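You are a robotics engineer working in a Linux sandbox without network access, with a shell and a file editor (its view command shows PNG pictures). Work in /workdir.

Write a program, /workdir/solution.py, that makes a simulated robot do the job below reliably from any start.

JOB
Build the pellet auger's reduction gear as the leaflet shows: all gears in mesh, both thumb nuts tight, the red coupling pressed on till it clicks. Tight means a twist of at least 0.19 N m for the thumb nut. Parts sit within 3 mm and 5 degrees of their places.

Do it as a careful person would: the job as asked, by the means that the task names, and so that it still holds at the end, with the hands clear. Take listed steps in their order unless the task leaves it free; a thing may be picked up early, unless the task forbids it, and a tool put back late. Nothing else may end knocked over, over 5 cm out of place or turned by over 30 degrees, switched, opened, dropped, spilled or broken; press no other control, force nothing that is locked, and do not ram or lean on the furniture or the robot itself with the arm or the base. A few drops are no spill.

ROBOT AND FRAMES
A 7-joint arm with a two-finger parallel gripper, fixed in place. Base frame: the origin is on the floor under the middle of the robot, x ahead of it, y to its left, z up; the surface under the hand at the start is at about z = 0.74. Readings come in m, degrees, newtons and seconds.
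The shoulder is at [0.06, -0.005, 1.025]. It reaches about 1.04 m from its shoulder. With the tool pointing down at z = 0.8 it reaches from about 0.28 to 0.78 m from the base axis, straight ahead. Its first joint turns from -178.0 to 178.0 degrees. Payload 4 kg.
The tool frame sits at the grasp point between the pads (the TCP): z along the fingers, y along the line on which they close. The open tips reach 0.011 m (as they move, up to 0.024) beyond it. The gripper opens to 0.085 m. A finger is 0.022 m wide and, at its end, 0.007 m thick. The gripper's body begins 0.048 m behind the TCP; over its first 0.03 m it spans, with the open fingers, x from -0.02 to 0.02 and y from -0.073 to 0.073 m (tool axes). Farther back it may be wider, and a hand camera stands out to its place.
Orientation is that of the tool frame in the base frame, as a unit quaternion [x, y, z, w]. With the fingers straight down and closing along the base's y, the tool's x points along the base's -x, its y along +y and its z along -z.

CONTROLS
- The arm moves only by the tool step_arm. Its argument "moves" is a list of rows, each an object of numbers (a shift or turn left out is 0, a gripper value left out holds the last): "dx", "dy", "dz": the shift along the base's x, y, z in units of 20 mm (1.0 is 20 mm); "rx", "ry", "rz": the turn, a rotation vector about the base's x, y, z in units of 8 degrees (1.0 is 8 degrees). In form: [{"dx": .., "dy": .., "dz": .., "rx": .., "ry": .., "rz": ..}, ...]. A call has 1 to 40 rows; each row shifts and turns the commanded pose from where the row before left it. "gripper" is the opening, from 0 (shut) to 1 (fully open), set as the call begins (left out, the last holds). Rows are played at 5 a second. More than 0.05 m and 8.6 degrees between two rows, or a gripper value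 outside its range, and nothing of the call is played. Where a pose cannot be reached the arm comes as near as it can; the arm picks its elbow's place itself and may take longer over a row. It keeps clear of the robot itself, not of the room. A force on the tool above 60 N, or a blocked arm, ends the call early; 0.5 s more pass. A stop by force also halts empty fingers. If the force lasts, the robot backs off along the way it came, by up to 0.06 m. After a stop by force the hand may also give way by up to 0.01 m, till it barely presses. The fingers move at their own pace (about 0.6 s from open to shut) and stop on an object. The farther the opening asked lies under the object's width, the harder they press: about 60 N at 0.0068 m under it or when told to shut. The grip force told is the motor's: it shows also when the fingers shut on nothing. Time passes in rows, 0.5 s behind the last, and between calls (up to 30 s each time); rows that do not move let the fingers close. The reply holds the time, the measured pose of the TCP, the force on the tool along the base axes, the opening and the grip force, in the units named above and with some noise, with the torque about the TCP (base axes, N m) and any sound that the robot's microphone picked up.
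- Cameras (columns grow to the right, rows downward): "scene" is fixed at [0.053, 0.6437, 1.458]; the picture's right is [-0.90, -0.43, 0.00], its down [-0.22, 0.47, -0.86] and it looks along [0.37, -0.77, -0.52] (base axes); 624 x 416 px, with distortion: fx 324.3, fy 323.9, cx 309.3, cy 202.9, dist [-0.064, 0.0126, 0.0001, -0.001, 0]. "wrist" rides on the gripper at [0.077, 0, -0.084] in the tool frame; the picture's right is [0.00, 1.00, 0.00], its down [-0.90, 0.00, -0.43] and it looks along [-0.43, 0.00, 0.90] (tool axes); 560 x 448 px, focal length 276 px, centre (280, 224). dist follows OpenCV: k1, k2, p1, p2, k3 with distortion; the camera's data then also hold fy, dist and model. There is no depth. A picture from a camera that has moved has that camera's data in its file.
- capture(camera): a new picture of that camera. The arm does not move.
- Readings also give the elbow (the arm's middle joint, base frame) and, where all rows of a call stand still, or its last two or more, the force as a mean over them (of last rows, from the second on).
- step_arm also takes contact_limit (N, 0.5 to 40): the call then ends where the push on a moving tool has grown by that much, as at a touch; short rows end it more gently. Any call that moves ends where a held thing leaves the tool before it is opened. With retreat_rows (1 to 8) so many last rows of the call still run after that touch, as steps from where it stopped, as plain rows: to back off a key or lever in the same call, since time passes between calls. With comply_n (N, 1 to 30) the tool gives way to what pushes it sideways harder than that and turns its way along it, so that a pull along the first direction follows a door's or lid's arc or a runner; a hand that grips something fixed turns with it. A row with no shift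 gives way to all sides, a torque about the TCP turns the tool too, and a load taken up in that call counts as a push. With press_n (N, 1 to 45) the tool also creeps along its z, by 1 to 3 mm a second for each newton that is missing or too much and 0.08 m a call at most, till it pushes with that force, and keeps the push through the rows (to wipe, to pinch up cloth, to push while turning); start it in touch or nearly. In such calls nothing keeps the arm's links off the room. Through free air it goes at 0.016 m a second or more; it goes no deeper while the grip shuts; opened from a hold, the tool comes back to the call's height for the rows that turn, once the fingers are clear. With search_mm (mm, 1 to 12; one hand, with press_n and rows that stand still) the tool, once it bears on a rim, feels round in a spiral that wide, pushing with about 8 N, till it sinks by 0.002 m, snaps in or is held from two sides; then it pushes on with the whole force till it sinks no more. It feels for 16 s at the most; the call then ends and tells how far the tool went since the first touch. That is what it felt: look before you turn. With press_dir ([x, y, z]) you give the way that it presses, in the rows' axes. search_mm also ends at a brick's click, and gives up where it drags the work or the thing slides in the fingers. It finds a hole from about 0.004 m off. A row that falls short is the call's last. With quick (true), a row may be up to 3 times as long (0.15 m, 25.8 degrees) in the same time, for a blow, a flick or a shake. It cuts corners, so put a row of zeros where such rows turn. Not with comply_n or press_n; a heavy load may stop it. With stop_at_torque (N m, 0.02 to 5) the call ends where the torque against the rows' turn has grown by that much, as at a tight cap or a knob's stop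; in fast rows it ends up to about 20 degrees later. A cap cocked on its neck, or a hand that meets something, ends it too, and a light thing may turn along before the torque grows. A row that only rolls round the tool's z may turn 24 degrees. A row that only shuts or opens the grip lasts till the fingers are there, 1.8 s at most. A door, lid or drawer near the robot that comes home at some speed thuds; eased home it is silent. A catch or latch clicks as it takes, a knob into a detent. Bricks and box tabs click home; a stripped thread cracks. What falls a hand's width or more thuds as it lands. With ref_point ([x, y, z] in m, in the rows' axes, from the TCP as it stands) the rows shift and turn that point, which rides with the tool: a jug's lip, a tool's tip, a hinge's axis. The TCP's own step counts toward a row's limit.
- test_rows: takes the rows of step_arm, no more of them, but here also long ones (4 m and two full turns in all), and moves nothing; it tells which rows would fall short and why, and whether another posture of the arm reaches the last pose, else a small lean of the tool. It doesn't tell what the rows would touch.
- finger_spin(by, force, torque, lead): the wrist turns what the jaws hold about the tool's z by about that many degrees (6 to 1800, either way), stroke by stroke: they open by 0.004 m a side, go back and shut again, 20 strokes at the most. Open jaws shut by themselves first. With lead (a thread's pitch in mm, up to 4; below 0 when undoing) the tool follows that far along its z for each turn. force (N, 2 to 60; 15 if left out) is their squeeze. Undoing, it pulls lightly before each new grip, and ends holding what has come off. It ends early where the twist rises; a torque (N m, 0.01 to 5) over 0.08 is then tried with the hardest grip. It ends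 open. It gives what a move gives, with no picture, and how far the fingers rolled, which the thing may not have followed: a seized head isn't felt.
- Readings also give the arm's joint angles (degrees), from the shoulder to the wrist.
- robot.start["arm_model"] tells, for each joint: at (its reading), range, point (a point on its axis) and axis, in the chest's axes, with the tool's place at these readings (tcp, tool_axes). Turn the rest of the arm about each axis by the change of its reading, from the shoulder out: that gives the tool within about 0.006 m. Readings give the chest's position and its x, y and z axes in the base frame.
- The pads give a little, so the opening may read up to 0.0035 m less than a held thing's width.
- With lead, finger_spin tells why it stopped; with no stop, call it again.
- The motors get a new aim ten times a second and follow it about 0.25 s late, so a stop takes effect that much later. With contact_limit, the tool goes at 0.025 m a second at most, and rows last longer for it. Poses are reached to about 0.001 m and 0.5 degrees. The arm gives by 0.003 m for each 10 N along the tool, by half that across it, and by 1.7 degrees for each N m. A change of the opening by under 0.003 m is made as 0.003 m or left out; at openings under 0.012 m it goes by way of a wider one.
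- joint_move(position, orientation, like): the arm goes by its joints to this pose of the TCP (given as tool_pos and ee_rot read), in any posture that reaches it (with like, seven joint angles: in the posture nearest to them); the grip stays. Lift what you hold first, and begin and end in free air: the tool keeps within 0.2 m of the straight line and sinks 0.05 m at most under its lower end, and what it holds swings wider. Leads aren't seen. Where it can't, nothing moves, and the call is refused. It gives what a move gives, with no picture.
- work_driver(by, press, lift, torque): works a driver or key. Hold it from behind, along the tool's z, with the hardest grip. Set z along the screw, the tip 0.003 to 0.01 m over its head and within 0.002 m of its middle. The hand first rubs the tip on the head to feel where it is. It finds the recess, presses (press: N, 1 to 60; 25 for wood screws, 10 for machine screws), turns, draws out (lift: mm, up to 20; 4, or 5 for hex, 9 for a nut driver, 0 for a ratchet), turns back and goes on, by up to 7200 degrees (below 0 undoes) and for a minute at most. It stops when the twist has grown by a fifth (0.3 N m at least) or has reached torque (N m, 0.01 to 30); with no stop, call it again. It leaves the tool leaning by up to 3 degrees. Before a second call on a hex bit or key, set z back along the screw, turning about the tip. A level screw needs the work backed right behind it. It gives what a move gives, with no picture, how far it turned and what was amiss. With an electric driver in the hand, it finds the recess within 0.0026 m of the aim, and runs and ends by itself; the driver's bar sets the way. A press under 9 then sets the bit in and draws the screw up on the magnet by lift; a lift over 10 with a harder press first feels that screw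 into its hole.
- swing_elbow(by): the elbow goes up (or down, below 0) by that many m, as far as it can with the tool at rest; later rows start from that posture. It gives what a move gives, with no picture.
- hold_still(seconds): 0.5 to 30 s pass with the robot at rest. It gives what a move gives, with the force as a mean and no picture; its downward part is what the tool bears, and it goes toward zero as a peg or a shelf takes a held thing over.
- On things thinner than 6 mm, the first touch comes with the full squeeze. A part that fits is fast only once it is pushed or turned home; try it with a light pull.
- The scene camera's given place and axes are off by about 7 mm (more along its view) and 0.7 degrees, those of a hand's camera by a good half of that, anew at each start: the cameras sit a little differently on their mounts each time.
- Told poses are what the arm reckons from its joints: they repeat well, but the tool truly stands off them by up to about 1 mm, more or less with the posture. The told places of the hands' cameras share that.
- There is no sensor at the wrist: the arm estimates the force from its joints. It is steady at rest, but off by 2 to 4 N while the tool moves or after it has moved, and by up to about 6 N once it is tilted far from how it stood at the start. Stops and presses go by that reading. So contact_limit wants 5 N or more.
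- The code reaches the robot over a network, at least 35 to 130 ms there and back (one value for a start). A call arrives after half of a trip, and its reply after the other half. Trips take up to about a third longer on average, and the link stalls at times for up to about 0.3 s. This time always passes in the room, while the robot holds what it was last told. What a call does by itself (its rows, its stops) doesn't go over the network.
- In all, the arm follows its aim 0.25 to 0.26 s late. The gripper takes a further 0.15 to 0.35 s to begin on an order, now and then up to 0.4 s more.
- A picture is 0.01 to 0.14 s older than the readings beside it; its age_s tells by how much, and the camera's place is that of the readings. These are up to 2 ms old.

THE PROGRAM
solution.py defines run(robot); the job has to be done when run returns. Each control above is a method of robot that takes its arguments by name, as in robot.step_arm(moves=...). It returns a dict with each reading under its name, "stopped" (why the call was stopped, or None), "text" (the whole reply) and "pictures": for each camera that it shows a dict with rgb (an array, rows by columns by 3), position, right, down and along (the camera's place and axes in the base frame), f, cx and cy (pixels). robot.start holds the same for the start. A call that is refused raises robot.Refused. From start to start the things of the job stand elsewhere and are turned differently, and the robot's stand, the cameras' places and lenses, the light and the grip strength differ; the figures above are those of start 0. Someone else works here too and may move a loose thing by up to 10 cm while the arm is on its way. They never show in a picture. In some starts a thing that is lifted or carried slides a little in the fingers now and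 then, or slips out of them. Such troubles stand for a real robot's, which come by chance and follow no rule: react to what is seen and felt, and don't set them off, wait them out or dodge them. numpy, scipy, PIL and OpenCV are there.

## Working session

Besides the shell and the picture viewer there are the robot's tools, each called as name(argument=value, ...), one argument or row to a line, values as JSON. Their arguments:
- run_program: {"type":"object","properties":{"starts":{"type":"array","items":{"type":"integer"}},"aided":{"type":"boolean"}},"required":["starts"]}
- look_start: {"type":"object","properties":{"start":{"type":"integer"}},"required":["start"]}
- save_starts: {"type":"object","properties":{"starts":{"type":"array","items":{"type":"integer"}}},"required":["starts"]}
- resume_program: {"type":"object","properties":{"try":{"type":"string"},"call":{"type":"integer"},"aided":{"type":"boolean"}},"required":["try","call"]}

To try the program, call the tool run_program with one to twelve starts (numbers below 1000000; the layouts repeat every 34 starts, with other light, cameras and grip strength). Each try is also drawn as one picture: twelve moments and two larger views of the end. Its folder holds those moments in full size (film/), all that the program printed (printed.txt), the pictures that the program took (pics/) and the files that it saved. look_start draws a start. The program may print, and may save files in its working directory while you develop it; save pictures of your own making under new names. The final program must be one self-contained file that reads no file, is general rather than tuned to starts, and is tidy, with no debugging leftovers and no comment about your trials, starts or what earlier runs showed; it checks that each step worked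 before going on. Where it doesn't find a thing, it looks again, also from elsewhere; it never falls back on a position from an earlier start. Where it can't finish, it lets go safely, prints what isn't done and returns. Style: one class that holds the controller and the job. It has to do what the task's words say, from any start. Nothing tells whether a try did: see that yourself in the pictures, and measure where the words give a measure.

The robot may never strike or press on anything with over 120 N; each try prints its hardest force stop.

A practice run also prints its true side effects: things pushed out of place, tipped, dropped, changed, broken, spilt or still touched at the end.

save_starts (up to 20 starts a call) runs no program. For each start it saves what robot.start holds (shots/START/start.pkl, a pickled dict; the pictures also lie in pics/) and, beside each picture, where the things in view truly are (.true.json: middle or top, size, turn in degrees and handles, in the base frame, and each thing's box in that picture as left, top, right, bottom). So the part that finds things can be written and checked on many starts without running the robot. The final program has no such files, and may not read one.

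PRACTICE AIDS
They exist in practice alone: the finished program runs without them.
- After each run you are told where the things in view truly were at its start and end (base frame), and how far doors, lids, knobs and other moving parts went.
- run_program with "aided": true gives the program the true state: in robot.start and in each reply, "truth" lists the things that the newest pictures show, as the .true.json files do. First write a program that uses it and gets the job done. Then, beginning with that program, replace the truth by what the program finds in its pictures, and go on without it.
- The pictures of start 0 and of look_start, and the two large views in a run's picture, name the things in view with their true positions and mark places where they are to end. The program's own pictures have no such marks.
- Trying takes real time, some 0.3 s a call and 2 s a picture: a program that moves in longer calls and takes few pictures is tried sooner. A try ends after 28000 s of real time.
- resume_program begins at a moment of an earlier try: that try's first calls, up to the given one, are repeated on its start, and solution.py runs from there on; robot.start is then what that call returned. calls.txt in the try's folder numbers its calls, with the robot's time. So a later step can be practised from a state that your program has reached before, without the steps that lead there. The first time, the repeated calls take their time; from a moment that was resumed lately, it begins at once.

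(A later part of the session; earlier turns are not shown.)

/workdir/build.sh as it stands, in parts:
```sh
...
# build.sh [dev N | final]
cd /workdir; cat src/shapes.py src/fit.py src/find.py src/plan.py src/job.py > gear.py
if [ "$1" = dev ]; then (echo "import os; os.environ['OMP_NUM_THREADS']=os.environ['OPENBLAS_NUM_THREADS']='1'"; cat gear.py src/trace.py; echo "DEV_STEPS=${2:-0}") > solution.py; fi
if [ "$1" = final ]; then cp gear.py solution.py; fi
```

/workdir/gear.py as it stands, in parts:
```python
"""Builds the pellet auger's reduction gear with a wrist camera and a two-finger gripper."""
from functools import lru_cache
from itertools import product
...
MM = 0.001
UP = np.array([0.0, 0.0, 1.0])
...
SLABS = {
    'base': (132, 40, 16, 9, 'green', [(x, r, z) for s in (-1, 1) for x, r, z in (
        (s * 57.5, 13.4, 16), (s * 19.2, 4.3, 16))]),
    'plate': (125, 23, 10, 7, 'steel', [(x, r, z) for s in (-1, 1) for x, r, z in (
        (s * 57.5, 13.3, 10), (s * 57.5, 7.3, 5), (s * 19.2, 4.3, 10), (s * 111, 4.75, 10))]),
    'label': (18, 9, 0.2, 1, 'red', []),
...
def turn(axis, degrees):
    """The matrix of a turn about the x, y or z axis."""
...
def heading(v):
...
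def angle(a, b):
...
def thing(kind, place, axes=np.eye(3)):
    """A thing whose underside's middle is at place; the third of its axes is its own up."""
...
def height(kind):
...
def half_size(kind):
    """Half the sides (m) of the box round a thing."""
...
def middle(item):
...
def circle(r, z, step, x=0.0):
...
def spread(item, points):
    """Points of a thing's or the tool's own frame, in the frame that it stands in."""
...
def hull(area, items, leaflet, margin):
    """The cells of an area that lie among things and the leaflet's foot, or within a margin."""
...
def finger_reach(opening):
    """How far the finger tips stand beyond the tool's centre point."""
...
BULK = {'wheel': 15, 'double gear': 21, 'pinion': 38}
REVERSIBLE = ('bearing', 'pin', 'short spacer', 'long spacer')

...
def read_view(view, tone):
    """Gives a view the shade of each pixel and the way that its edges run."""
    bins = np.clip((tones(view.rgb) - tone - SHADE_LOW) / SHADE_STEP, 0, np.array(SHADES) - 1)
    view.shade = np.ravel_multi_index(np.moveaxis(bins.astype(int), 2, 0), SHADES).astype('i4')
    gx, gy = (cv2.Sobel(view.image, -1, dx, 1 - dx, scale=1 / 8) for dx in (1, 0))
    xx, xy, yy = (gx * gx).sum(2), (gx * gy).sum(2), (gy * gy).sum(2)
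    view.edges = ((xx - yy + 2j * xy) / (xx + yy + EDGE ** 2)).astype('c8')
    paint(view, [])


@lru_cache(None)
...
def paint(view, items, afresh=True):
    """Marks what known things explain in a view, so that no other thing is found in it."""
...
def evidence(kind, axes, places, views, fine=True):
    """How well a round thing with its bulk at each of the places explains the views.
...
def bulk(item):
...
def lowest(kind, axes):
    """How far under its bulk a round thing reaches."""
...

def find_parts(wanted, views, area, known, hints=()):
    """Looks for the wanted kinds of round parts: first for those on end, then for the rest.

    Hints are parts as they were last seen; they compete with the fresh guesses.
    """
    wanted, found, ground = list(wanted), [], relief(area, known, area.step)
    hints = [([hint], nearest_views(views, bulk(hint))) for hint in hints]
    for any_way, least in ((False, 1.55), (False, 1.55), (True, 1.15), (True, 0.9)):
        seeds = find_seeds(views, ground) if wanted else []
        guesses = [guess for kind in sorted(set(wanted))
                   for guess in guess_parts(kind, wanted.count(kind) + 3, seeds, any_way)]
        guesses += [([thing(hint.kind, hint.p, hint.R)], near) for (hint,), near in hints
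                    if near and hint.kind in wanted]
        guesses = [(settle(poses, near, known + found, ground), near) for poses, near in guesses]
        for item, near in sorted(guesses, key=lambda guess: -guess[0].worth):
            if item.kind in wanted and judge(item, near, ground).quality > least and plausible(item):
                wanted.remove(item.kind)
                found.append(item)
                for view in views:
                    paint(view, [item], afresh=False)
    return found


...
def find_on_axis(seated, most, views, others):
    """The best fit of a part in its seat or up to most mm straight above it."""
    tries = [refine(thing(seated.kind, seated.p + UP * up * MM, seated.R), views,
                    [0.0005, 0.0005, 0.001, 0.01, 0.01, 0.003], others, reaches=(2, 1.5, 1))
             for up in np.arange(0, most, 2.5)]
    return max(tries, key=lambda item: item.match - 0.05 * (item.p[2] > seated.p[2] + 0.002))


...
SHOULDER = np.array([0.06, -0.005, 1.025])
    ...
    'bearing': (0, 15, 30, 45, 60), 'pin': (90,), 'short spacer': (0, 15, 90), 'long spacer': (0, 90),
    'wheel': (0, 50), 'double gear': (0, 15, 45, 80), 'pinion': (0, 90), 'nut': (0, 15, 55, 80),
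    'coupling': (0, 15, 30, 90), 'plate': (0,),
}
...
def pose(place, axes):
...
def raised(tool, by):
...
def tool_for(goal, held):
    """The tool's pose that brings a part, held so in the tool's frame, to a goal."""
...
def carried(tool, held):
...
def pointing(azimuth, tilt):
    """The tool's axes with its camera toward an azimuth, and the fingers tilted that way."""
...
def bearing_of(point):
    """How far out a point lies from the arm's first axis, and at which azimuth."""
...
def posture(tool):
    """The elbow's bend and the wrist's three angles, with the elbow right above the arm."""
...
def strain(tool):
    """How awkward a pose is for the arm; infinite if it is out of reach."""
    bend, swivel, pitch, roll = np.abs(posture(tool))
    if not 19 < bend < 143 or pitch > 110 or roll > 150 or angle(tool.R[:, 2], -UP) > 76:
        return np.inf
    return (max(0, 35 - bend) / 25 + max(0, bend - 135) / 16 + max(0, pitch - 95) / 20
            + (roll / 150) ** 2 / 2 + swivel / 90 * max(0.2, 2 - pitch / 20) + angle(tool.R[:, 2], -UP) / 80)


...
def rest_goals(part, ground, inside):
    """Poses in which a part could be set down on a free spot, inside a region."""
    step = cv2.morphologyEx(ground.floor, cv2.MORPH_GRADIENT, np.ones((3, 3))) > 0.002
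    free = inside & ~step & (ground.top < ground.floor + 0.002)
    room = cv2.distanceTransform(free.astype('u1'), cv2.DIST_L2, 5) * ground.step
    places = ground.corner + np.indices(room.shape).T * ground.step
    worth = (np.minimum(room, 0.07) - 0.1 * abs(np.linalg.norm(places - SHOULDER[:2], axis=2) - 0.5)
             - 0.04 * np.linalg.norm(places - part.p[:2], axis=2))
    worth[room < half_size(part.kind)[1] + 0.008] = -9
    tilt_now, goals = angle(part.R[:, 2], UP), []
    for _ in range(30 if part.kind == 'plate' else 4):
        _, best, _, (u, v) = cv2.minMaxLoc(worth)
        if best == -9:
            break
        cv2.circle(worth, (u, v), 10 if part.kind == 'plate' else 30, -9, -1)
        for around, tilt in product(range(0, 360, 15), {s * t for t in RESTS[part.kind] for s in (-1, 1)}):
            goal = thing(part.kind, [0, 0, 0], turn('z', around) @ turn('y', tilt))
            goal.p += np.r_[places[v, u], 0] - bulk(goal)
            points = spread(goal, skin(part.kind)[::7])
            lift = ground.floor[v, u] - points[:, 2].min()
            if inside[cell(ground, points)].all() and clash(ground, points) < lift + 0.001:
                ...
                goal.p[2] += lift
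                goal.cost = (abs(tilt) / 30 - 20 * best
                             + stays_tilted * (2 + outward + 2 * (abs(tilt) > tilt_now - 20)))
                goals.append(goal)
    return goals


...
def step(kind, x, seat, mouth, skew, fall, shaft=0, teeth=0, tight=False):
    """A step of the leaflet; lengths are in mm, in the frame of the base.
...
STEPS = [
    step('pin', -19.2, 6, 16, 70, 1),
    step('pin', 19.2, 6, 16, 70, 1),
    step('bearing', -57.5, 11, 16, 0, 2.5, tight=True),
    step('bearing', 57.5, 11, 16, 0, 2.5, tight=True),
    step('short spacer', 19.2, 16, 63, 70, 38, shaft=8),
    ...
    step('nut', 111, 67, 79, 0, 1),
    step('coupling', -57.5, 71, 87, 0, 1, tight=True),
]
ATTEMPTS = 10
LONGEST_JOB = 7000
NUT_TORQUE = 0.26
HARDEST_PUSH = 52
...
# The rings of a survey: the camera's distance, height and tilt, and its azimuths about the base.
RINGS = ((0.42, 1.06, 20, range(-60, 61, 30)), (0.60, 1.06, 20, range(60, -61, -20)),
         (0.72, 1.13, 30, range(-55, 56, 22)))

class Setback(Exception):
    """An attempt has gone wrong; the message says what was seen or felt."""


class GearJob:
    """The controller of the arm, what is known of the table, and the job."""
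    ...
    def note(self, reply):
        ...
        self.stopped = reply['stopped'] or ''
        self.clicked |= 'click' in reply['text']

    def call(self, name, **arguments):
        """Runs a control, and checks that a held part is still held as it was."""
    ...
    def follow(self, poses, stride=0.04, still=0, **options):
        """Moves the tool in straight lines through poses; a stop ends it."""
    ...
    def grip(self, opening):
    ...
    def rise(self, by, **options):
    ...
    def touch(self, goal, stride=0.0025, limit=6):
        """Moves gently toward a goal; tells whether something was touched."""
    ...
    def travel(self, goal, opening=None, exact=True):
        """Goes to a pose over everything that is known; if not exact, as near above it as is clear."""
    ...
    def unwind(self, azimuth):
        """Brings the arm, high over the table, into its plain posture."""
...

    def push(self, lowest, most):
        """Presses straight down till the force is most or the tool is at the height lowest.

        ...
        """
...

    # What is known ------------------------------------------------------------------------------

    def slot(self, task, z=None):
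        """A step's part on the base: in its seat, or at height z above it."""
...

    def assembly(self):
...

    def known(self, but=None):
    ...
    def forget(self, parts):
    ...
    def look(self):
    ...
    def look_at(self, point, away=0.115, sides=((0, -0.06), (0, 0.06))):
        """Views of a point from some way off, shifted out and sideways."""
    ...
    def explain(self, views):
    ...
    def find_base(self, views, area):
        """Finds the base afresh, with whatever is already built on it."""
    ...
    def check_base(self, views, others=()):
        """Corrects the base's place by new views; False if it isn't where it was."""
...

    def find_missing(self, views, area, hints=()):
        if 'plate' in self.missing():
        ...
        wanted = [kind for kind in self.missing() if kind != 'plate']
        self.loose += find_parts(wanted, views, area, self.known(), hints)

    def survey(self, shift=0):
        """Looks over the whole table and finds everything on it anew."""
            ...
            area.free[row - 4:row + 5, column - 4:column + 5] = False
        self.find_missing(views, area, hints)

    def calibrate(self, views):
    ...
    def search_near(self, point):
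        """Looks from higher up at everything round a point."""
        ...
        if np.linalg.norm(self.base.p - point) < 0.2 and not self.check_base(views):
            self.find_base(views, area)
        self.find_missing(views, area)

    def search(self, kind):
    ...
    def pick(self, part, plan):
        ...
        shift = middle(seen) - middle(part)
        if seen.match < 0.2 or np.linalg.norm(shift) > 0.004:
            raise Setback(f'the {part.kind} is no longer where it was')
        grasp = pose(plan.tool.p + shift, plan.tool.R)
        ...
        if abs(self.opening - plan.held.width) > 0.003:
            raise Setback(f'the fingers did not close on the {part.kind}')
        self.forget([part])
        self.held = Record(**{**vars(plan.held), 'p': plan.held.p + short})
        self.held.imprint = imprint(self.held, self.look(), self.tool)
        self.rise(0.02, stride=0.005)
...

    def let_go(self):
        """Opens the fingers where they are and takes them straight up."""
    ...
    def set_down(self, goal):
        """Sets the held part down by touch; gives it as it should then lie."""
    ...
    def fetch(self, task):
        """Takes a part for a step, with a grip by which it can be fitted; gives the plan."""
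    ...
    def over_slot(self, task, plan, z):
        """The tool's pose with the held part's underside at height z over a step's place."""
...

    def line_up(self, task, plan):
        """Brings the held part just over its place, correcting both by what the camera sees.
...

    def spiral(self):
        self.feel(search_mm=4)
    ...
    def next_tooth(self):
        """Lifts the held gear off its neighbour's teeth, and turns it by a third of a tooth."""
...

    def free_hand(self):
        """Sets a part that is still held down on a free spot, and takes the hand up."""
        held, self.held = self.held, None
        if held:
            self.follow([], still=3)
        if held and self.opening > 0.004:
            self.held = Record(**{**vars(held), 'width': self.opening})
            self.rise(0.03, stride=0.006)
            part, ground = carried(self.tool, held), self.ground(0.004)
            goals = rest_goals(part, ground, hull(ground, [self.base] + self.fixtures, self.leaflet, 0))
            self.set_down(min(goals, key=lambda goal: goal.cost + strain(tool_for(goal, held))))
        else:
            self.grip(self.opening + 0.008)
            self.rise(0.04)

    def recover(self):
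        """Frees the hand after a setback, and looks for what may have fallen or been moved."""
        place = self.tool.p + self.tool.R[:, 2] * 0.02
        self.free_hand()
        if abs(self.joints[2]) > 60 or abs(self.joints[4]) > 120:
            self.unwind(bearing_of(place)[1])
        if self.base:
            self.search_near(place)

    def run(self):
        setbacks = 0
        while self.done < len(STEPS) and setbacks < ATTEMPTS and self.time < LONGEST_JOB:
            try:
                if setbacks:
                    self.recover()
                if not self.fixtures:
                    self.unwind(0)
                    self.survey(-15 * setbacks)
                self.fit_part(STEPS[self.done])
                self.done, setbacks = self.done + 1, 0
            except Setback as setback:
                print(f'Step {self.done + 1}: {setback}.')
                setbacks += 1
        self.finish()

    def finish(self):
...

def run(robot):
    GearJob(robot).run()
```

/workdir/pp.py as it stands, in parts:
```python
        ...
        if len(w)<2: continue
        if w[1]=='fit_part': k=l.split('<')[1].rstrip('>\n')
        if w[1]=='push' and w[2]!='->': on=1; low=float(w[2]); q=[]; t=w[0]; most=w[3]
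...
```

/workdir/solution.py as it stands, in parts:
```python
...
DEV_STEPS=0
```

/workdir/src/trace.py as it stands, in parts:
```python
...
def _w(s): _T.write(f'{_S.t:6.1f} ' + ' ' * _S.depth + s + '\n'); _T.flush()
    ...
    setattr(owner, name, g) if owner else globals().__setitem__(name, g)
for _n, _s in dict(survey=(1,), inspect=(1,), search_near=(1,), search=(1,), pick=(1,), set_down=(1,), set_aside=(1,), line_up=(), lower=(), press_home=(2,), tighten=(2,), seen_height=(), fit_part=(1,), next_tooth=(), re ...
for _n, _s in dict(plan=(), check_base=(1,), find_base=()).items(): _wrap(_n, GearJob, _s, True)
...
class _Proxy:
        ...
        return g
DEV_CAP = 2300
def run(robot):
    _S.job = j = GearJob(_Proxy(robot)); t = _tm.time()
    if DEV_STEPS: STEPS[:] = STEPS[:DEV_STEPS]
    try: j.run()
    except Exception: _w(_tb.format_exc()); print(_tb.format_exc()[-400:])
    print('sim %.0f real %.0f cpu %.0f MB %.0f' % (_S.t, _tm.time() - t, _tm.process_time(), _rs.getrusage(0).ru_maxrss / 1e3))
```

View /workdir/tmp/a.png

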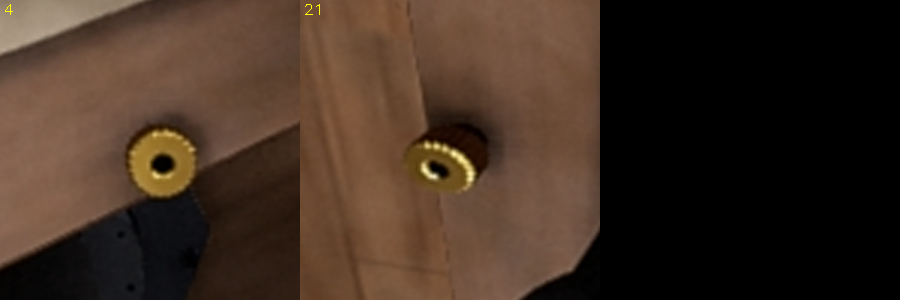

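```bash
cd /workdir && cat > ed.py <<'EOF'
class F:
    def __init__(s,p): s.p='/workdir/src/'+p; s.s=open(s.p).read()
    def rep(s,a,b):
        assert s.s.count(a)==1,(s.s.count(a),a); s.s=s.s.replace(a,b); return s
    def between(s,a,b,new):
        i=s.s.index(a); j=s.s.index(b,i); s.s=s.s[:i]+new+s.s[j:]; return s
    def save(s): open(s.p,'w').write(s.s)
EOF
python3 - <<'EOF'
from ed import F
f=F('job.py')
f.rep("step('coupling', -57.5, 71, 87","step('coupling', -57.5, 72.5, 87")
f.between("RINGS = (","\n\nclass Setback",'''RINGS = ((0.34, 1.04, 8, range(-60, 61, 24)), (0.46, 1.06, 20, range(60, -61, -24)),
         (0.60, 1.06, 20, range(-60, 61, 20)), (0.72, 1.13, 30, range(55, -56, -22)))
''')
f.rep("self.clicked |= 'click' in reply['text']","self.clicked |= any(sound in reply['text'] for sound in ('click', 'snap'))")
f.between("    def push(self, lowest, most):","    # What is known",'''    def push(self, lowest, most, sway=0):
        """Presses straight down till the force is most or the tool is at the height lowest.

        The arm gives way sideways under the load; each short stroke takes that back. With sway,
        the strokes work to and fro by so much, to free what jams. Gives the height reached.
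        """
        line, rest, sent, level = self.tool.p, self.force, np.zeros(3), self.tool.p[2]
        for count in range(40):
            load = self.force - rest
            if load[2] > most or level < lowest:
                break
            side = line - self.tool.p + 0.00015 * np.sign(load) * np.maximum(abs(load) - 2, 0)
            stroke = np.r_[np.clip(0.8 * side[:2], -0.002, 0.002),
                           -np.clip(0.0003 * (most + 1 - load[2]), 0.0005, 0.0012 if sway else 0.0025)]
            stroke += turn('z', 120 * count)[0] * sway
            sent += stroke
            self.call('step_arm', moves=[dict(zip(('dx', 'dy', 'dz'), (stroke / 0.02).tolist())), {'dz': 0}])
            level = min(level, self.tool.p[2])
            if self.stopped:
                return level
        self.aim = pose(line + sent, self.tool.R)
        self.follow([pose([*line[:2], level + 0.0005], self.tool.R)], 0.004, still=1)
        return level

''')
f.rep("    def find_missing(self, views, area, hints=()):","    def find_missing(self, views, area, hints=(), least=SURE):")
f.rep("self.known(), hints)\n","self.known(), hints, least)\n")
f.rep("        self.find_missing(views, area, hints)\n","        self.find_missing(views, area, hints, LIKELY)\n")
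f.rep('''            self.find_base(views, area)
        self.find_missing(views, area)
''','''            self.find_base(views, area)
        self.find_missing(views, area, least=LIKELY)
''')
f.rep('''        if seen.match < 0.2 or np.linalg.norm(shift) > 0.004:
            raise''','''        self.forget([part])
        if seen.match < 0.2 or np.linalg.norm(shift) > 0.004:
            raise''')
f.rep('''            raise Setback(f'the fingers did not close on the {part.kind}')
        self.forget([part])
''','''            self.phantoms.append(middle(part))
            raise Setback(f'the fingers did not close on the {part.kind}')
''')
f.between("    def spiral(self):","    def free_hand(self):",'''    def next_tooth(self, degrees):
        """Lifts the held gear off its neighbour's teeth, and turns it about its own axis."""
        lifted = raised(self.aim, 0.0035)
        part = carried(lifted, self.held)
        self.follow([lifted, tool_for(pose(part.p, turn('z', degrees) @ part.R), self.held)])

    def remedies(self, task, z):
        """What to try, in turn, for a part that has stopped at the height z."""
        spiral = partial(self.feel, search_mm=2 if task.seat < 12 and task.tight else 4)
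        give_way = partial(self.feel, comply_n=2)
        turns = [partial(self.next_tooth, degrees) for degrees in (11, -22, 16.5, -11, 22)]
        if task.teeth and -2.2 < z - task.teeth < 4:
            return turns + [spiral]
        if z > task.mouth - 4 and task.kind != 'plate':
            return [spiral] + turns[:2] * (task.kind == 'pinion')
        return [give_way, spiral, give_way]

    def lower(self, task, plan):
        """Lowers the held part into its place; tells whether it is far enough in to go on."""
        floor, stuck, remedies = task.seat + plan.lift / MM, np.inf, []
        enough = task.mouth - 1.5 if task.tight or task.kind == 'nut' else floor + 2.5
        while True:
            self.touch(raised(self.aim, -max(self.level() - floor + 1.5, 10 * (self.force[2] > 4)) * MM))
            if np.linalg.norm(self.drift(task)) > 0.006:
                return False
            if self.level() < enough:
                return True
            if self.level() < stuck - 2:
                stuck, remedies = self.level(), self.remedies(task, self.level())
            if not remedies:
                return stuck < (task.teeth or task.mouth) - 4
            remedies.pop(0)()

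    def insert(self, task):
        """Fetches a step's part and puts it in as far as the fingers can follow; gives its height."""
        plan = self.fetch(task)
        for _ in range(3):
            self.line_up(task, plan)
            if self.lower(task, plan):
                break
            self.rise((max(task.mouth, task.teeth) + 12 - self.level()) * MM, stride=0.005)
        else:
            raise Setback(f'the {task.kind} does not go in')
        if task.tight and task.seat > 12:
            self.push(self.over_slot(task, plan, task.seat + plan.lift / MM + 1).p[2], 25)
        self.base = thing('base', self.base.p + self.drift(task), self.base.R)
        z = self.level()
        self.let_go()
        return z

    def hover(self, task, z, opening):
        """Brings the finger tips, pointing down, to the height z over a step's place."""
        goals = [pose(self.slot(task, z).p + UP * finger_reach(opening), self.base.R @ pointing(spin, 0))
                 for spin in (0, 180)]
        goal = min(goals, key=strain)
        if angle(self.tool.R[:, 2], -UP) < 2 and np.linalg.norm((goal.p - self.tool.p)[:2]) < 0.005:
            goal.R = pointing(heading(self.tool.R[:, 0]), 0)
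            self.rise(max(0, goal.p[2] - self.aim.p[2]), stride=0.01)
            self.grip(opening)
            self.follow([goal], 0.01, still=1)
        else:
            self.rise(0.02, stride=0.01)
            self.travel(raised(goal, 0.02))
            self.grip(opening)
            self.follow([goal], 0.01, still=1)

    def press_home(self, task, z, sway):
        """Presses a part, now at the height z, down with the finger tips; gives its height after."""
        opening = task.shaft * MM + 0.003 if task.shaft else 0
        self.hover(task, z + height(task.kind) / MM + 6, opening)
        home = self.slot(task).p[2] + height(task.kind) + finger_reach(opening)
        self.touch(pose([*self.aim.p[:2], home - 0.004], self.aim.R))
        return task.seat + (self.push(home - 0.004, HARDEST_PUSH if task.tight else 20, sway) - home) / MM

    def tighten(self, task, z):
        """Spins the nut that stands at the height z on its stud down till it is tight."""
        self.hover(task, z + 9, 0.034)
        for _ in range(6):
            self.call('finger_spin', by=1800, force=15, torque=NUT_TORQUE, lead=1.25)
            if 'twist' in self.stopped:
                return
        raise Setback('the nut does not come tight')

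    def seen_height(self, task):
        """The height at which the camera finds a step's part over its place, or None."""
        top = self.slot(task).p[2] + height(task.kind) + finger_reach(self.opening)
        self.travel(pose([*self.aim.p[:2], max(self.aim.p[2], top + 0.025)], self.aim.R), exact=False)
        self.grip(max(0.05, self.opening))
        views = [read_view(self.look(), self.tone)]
        for again in (False, True):
            if again:
                views = self.look_at(middle(self.slot(task)), 0.12)
            self.check_base(views, [self.slot(task)])
            self.explain(views)
            part = find_on_axis(self.slot(task), task.mouth + 2 - task.seat, views, self.assembly())
            z = (part.p - self.base.p)[2] / MM
            if part.quality > (0.6 if again else 0.9) and (again or z < task.seat + 1.8):
                return z
        return None

    def bring_home(self, task, z):
        """Takes a part that stands at the height z over its place home; tells whether it sits.

        What has to be pressed on is measured by touch, the rest by the camera.
        """
        if task.kind == 'nut':
            self.tighten(task, z)
        for sway in (0, 0.0015, 0.0025):
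            if task.tight or (sway and task.kind != 'nut'):
                z = self.press_home(task, z, sway)
            if not task.tight:
                z = self.seen_height(task)
            if z is None or z < task.seat - 2.3:
                return False
            if z < task.seat + (1.2 if task.tight else 1.8) and (self.clicked or task.kind != 'coupling'):
                break
        return z < task.seat + 2.2

    def attempt(self, task, again):
        """One attempt at a step. After a setback, the part may lie in its place or near the hand."""
        if again:
            place, empty = self.tool.p + self.tool.R[:, 2] * 0.02, self.free_hand()
            if empty and self.fixtures and np.linalg.norm((place - self.slot(task).p)[:2]) < 0.12:
                z = self.seen_height(task)
                if z is not None and self.bring_home(task, z):
                    self.forget([part for part in self.loose if np.linalg.norm(part.p - self.slot(task).p) < 0.03])
                    return
            if abs(self.joints[2]) > 60 or abs(self.joints[4]) > 120:
                self.unwind(bearing_of(place)[1])
            if self.fixtures:
                self.search_near(place)
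        if not self.fixtures:
            self.unwind(0)
            self.survey(-15 * again)
        self.clicked = False
        if not self.bring_home(task, self.insert(task)):
            raise Setback(f'the {task.kind} does not sit in its place')

''')
f.rep('''    def line_up(self, task, plan):''','''    def drift(self, task):
        """How far the held part is to the side of a step's place."""
        return (spread(self.tool, self.held.p) - self.slot(task).p) * [1, 1, 0]

    def line_up(self, task, plan):''')
f.between("    def free_hand(self):","def run(robot):",'''    def free_hand(self):
        """Takes the hand up, or sets a part that it still holds down; tells whether it was empty."""
        held, self.held = self.held, None
        if held:
            self.follow([], still=3)
        if not held or self.opening < 0.004:
            self.grip(self.opening + 0.008)
            self.rise(0.04)
            return True
        self.held = Record(**{**vars(held), 'width': self.opening})
        self.rise(0.03, stride=0.006)
        part, ground = carried(self.tool, held), self.ground(0.004)
        goals = rest_goals(part, ground, hull(ground, [self.base] + self.fixtures, self.leaflet, 0))
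        self.set_down(min(goals, key=lambda goal: goal.cost + strain(tool_for(goal, held))))
        return False

    def run(self):
        setbacks = 0
        while self.done < len(STEPS) and setbacks < ATTEMPTS and self.time < LONGEST_JOB:
            try:
                self.attempt(STEPS[self.done], setbacks)
                self.done, setbacks = self.done + 1, 0
            except Setback as setback:
                print(f'Step {self.done + 1}: {setback}.')
                setbacks += 1
        self.finish()

    def finish(self):
        """Leaves the hand empty and clear of the work, and says how far the job has come."""
        for _ in range(3):
            try:
                self.free_hand()
                azimuth = bearing_of(self.tool.p)[1]
                self.travel(pose(SHOULDER + turn('z', azimuth) @ [0.45, 0, 0], pointing(azimuth, 0)), exact=False)
                break
            except Setback as setback:
                print(f'While clearing the hand: {setback}.')
        left = [task.kind for task in STEPS[self.done:]]
        print(f'Not fitted: {", ".join(left)}.' if left else 'The reduction gear is built.')


''')
f.save()

f=F('shapes.py'); f.rep("from functools import lru_cache","from functools import lru_cache, partial").save()
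f=F('find.py')
f.rep("REVERSIBLE = (","# The least quality of a find from afar, and of one from close by.\nLIKELY, SURE = 0.9, 1.17\nREVERSIBLE = (")
f.rep("    paint(view, [])\n","    paint(view, [])\n    return view\n")
f.rep("def find_parts(wanted, views, area, known, hints=()):","def find_parts(wanted, views, area, known, hints=(), least=LIKELY):")
f.rep("for any_way, least in ((False, 1.55), (False, 1.55), (True, 1.15), (True, 0.9)):","for any_way, enough in ((False, 1.55), (False, 1.55), (True, 1.3), (True, least)):")
f.rep(".quality > least and",".quality > enough and")
f.rep('''    return max(tries, key=lambda item: item.match - 0.05 * (item.p[2] > seated.p[2] + 0.002))
''','''    best = max(tries, key=lambda item: item.match - 0.05 * (item.p[2] > seated.p[2] + 0.002))
    best.quality = best.match + (best.match if best.kind in SLABS
                                 else evidence(best.kind, best.R, bulk(best)[None], views)[:2].sum())
    return best
''')
f.save()

f=F('plan.py')
f.rep("if not 19 < bend < 143","if not 16 < bend < 143")
f.rep("'double gear': (0, 15, 45, 80), 'pinion': (0, 90), 'nut': (0, 15, 55, 80),\n    'coupling': (0, 15, 30, 90), 'plate': (0,),","'double gear': (0, 15, 45, 80, 180), 'pinion': (0, 90),\n    'nut': (0, 15, 55, 80, 180), 'coupling': (0, 15, 30, 90, 180), 'plate': (0,),")
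f.between("    places = ground.corner + np.indices(room.shape)","        for around, tilt in product(range(0, 360, 15)",'''    places = ground.corner + np.indices(room.shape).T * ground.step
    out = np.linalg.norm(places - SHOULDER[:2], axis=2)
    worth = np.minimum(room, 0.07) - 0.04 * np.linalg.norm(places - part.p[:2], axis=2)
    worth[room < half_size(part.kind)[1] + 0.008] = -9
    tilt_now, goals = angle(part.R[:, 2], UP), []
    for middle_out in (0.38, 0.48, 0.58, 0.68) * (8 if part.kind == 'plate' else 1):
        _, best, _, (u, v) = cv2.minMaxLoc(worth, 1 * (abs(out - middle_out) < 0.05).astype('u1'))
        if best == -9:
            continue
        cv2.circle(worth, (u, v), 10, -9, -1)
        reach_cost = 2 * abs(out[v, u] - 0.5) + 20 * max(0, out[v, u] - 0.66)
''')
f.rep("goal.cost = (abs(tilt) / 30 - 20 * best\n","goal.cost = (abs(tilt) / 30 - 20 * best + reach_cost\n")
f.save()

f=F('trace.py')
f.rep("fit_part=(1,), next_tooth=(), recover=(),","attempt=(1, 2), next_tooth=(1,), free_hand=(), bring_home=(2,),")
f.rep("press_home=(2,)","press_home=(2, 3)")
f.between("DEV_CAP = 2300","    print('sim",'''DEV_CAP = 2300
import fcntl as _fc, ctypes as _ct
def _gate(name):
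    f = getattr(GearJob, name)
    def g(*a, **k):
        h = open('/tmp/gear_lock%d' % (os.getpid() % 1 + _lockno()), 'w'); _fc.flock(h, _fc.LOCK_EX)
        try: return f(*a, **k)
        finally: _ct.CDLL('libc.so.6').malloc_trim(0); h.close()
    setattr(GearJob, name, g)
def _lockno():
    me = os.path.basename(os.getcwd()); return sorted(d for d in os.listdir('..') if d[:4] == me[:4]).index(me) % 5
_gate('survey')
START = int(os.getcwd().split('start')[-1]) if 'start' in os.getcwd() else -1
def run(robot):
    _S.job = j = GearJob(_Proxy(robot)); t = _tm.time()
    try:
        if START in DEV_HOOKS: DEV_HOOKS[START](j)
        elif DEV_STEPS < 0: j.unwind(0); j.survey(); j.look()
        else:
            if DEV_STEPS:
                attempt = j.attempt
                def limited(task, again):
                    if j.done >= DEV_STEPS: raise RuntimeError('dev end')
                    attempt(task, again)
                j.attempt = limited
            j.run()
    except Exception as e: _w(_tb.format_exc()); print(e if 'dev ' in str(e) else _tb.format_exc()[-400:])
''')
f.s+='DEV_HOOKS = {}\n'
f.save()
EOF
sed -i 's/cat gear.py src\/trace.py;/cat gear.py src\/trace.py $3;/' build.sh; sed -i "s/'fit_part'/'attempt'/; s/rstrip('>\\\\n')/split('>')[0]/" lw.py pp.py; grep -n attempt lw.py pp.py
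cat > tmp/hook1.py <<'EOF'
def _nut(j):
    first = [STEPS[i] for i in (9, 10, 12, 15)]
    STEPS[:] = first + [s for s in STEPS if not any(s is f for f in first)]
    for k in range(4):
        for again in range(4):
            try: j.attempt(STEPS[k], again); j.done += 1; break
            except Setback as e: print(e)
    task = STEPS[3]; j.done = 3
    j.hover(task, 67 + 9, 0.034); j.grip(0); j.follow([], still=3)
    r = j.robot; o = []
    for k in range(45):
        a = r.step_arm(moves=[{'rz': -2 / 8 * (1 if k < 25 else 2)}, {'dz': 0}, {'dz': 0}]); R = Rotation.from_quat(a['ee_rot']).as_matrix()
        o.append('%.1f:%.2f%s' % (heading(R[:, 0]), a['torque'][2], '*' * ('heard' in a['text'])))
        if abs(a['torque'][2]) > .9: break
    print(' '.join(o)); j.note(a); j.aim = j.tool; j.grip(.04); j.rise(.05)
def _reach(j):
    j.unwind(0)
    for out, z in ((.68, .90), (.70, .90), (.715, .85), (.715, .875), (.715, .885), (.725, .85), (.73, .83)):
        g = pose([.06 + out, -.005, z], pointing(0, 0)); j.follow([g], .02, still=2); j.follow([g], .02, still=2)
        print(out, z, np.round((j.tool.p - g.p) * 1e3, 1), round(angle(j.tool.R[:, 2], -UP), 1), np.round(j.joints), np.round(posture(g)), j.force, j.stopped)
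DEV_HOOKS.update({38: _nut, 40: _nut, 1020: _reach})
EOF
./build.sh dev -1 tmp/hook1.py; python3 -c "import solution"; python3 -c "print(1020%34)"; rm -f trace.txt views.pkl
```

```text
lw.py:8:        if w[1]=='attempt': k=l.split('<')[1].split('>')[0]
pp.py:8:        if w[1]=='attempt': k=l.split('<')[1].split('>')[0]
0
```

```bash
cd /workdir && ls && wc -l src/*.py && cat build.sh && cat tmp/hook1.py
```

```text
__pycache__
ba.py
build.sh
collect.py
crops.py
dev.py
dv.py
ed.py
exp.py
gear.py
geo.py
kin.py
lw.py
meas.py
mos.py
pics
pp.py
rect.py
runs
shots
show.sh
solution.py
src
start0
t_board.py
t_cal.py
t_dbg.py
t_dims.py
t_find.py
t_fitparts.py
t_flank.py
t_gmm.py
t_gmm2.py
t_h0.py
t_hull.py
t_label.py
t_parts.py
t_pix.py
t_plan.py
t_side.py
t_teeth.py
t_teeth2.py
tf.sh
tmp
tr.sh
   462 src/find.py
   205 src/fit.py
   684 src/job.py
   236 src/plan.py
   321 src/shapes.py
    96 src/trace.py
  2004 total
#!/bin/bash
# build.sh [dev N | final]
cd /workdir; cat src/shapes.py src/fit.py src/find.py src/plan.py src/job.py > gear.py
if [ "$1" = dev ]; then (echo "import os; os.environ['OMP_NUM_THREADS']=os.environ['OPENBLAS_NUM_THREADS']='1'"; cat gear.py src/trace.py $3; echo "DEV_STEPS=${2:-0}") > solution.py; fi
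if [ "$1" = final ]; then cp gear.py solution.py; fi
def _nut(j):
    first = [STEPS[i] for i in (9, 10, 12, 15)]
    STEPS[:] = first + [s for s in STEPS if not any(s is f for f in first)]
    for k in range(4):
        for again in range(4):
            try: j.attempt(STEPS[k], again); j.done += 1; break
            except Setback as e: print(e)
    task = STEPS[3]; j.done = 3
    j.hover(task, 67 + 9, 0.034); j.grip(0); j.follow([], still=3)
    r = j.robot; o = []
    for k in range(45):
        a = r.step_arm(moves=[{'rz': -2 / 8 * (1 if k < 25 else 2)}, {'dz': 0}, {'dz': 0}]); R = Rotation.from_quat(a['ee_rot']).as_matrix()
        o.append('%.1f:%.2f%s' % (heading(R[:, 0]), a['torque'][2], '*' * ('heard' in a['text'])))
        if abs(a['torque'][2]) > .9: break
    print(' '.join(o)); j.note(a); j.aim = j.tool; j.grip(.04); j.rise(.05)
def _reach(j):
    j.unwind(0)
    for out, z in ((.68, .90), (.70, .90), (.715, .85), (.715, .875), (.715, .885), (.725, .85), (.73, .83)):
        g = pose([.06 + out, -.005, z], pointing(0, 0)); j.follow([g], .02, still=2); j.follow([g], .02, still=2)
        print(out, z, np.round((j.tool.p - g.p) * 1e3, 1), round(angle(j.tool.R[:, 2], -UP), 1), np.round(j.joints), np.round(posture(g)), j.force, j.stopped)
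DEV_HOOKS.update({38: _nut, 40: _nut, 1020: _reach})
```

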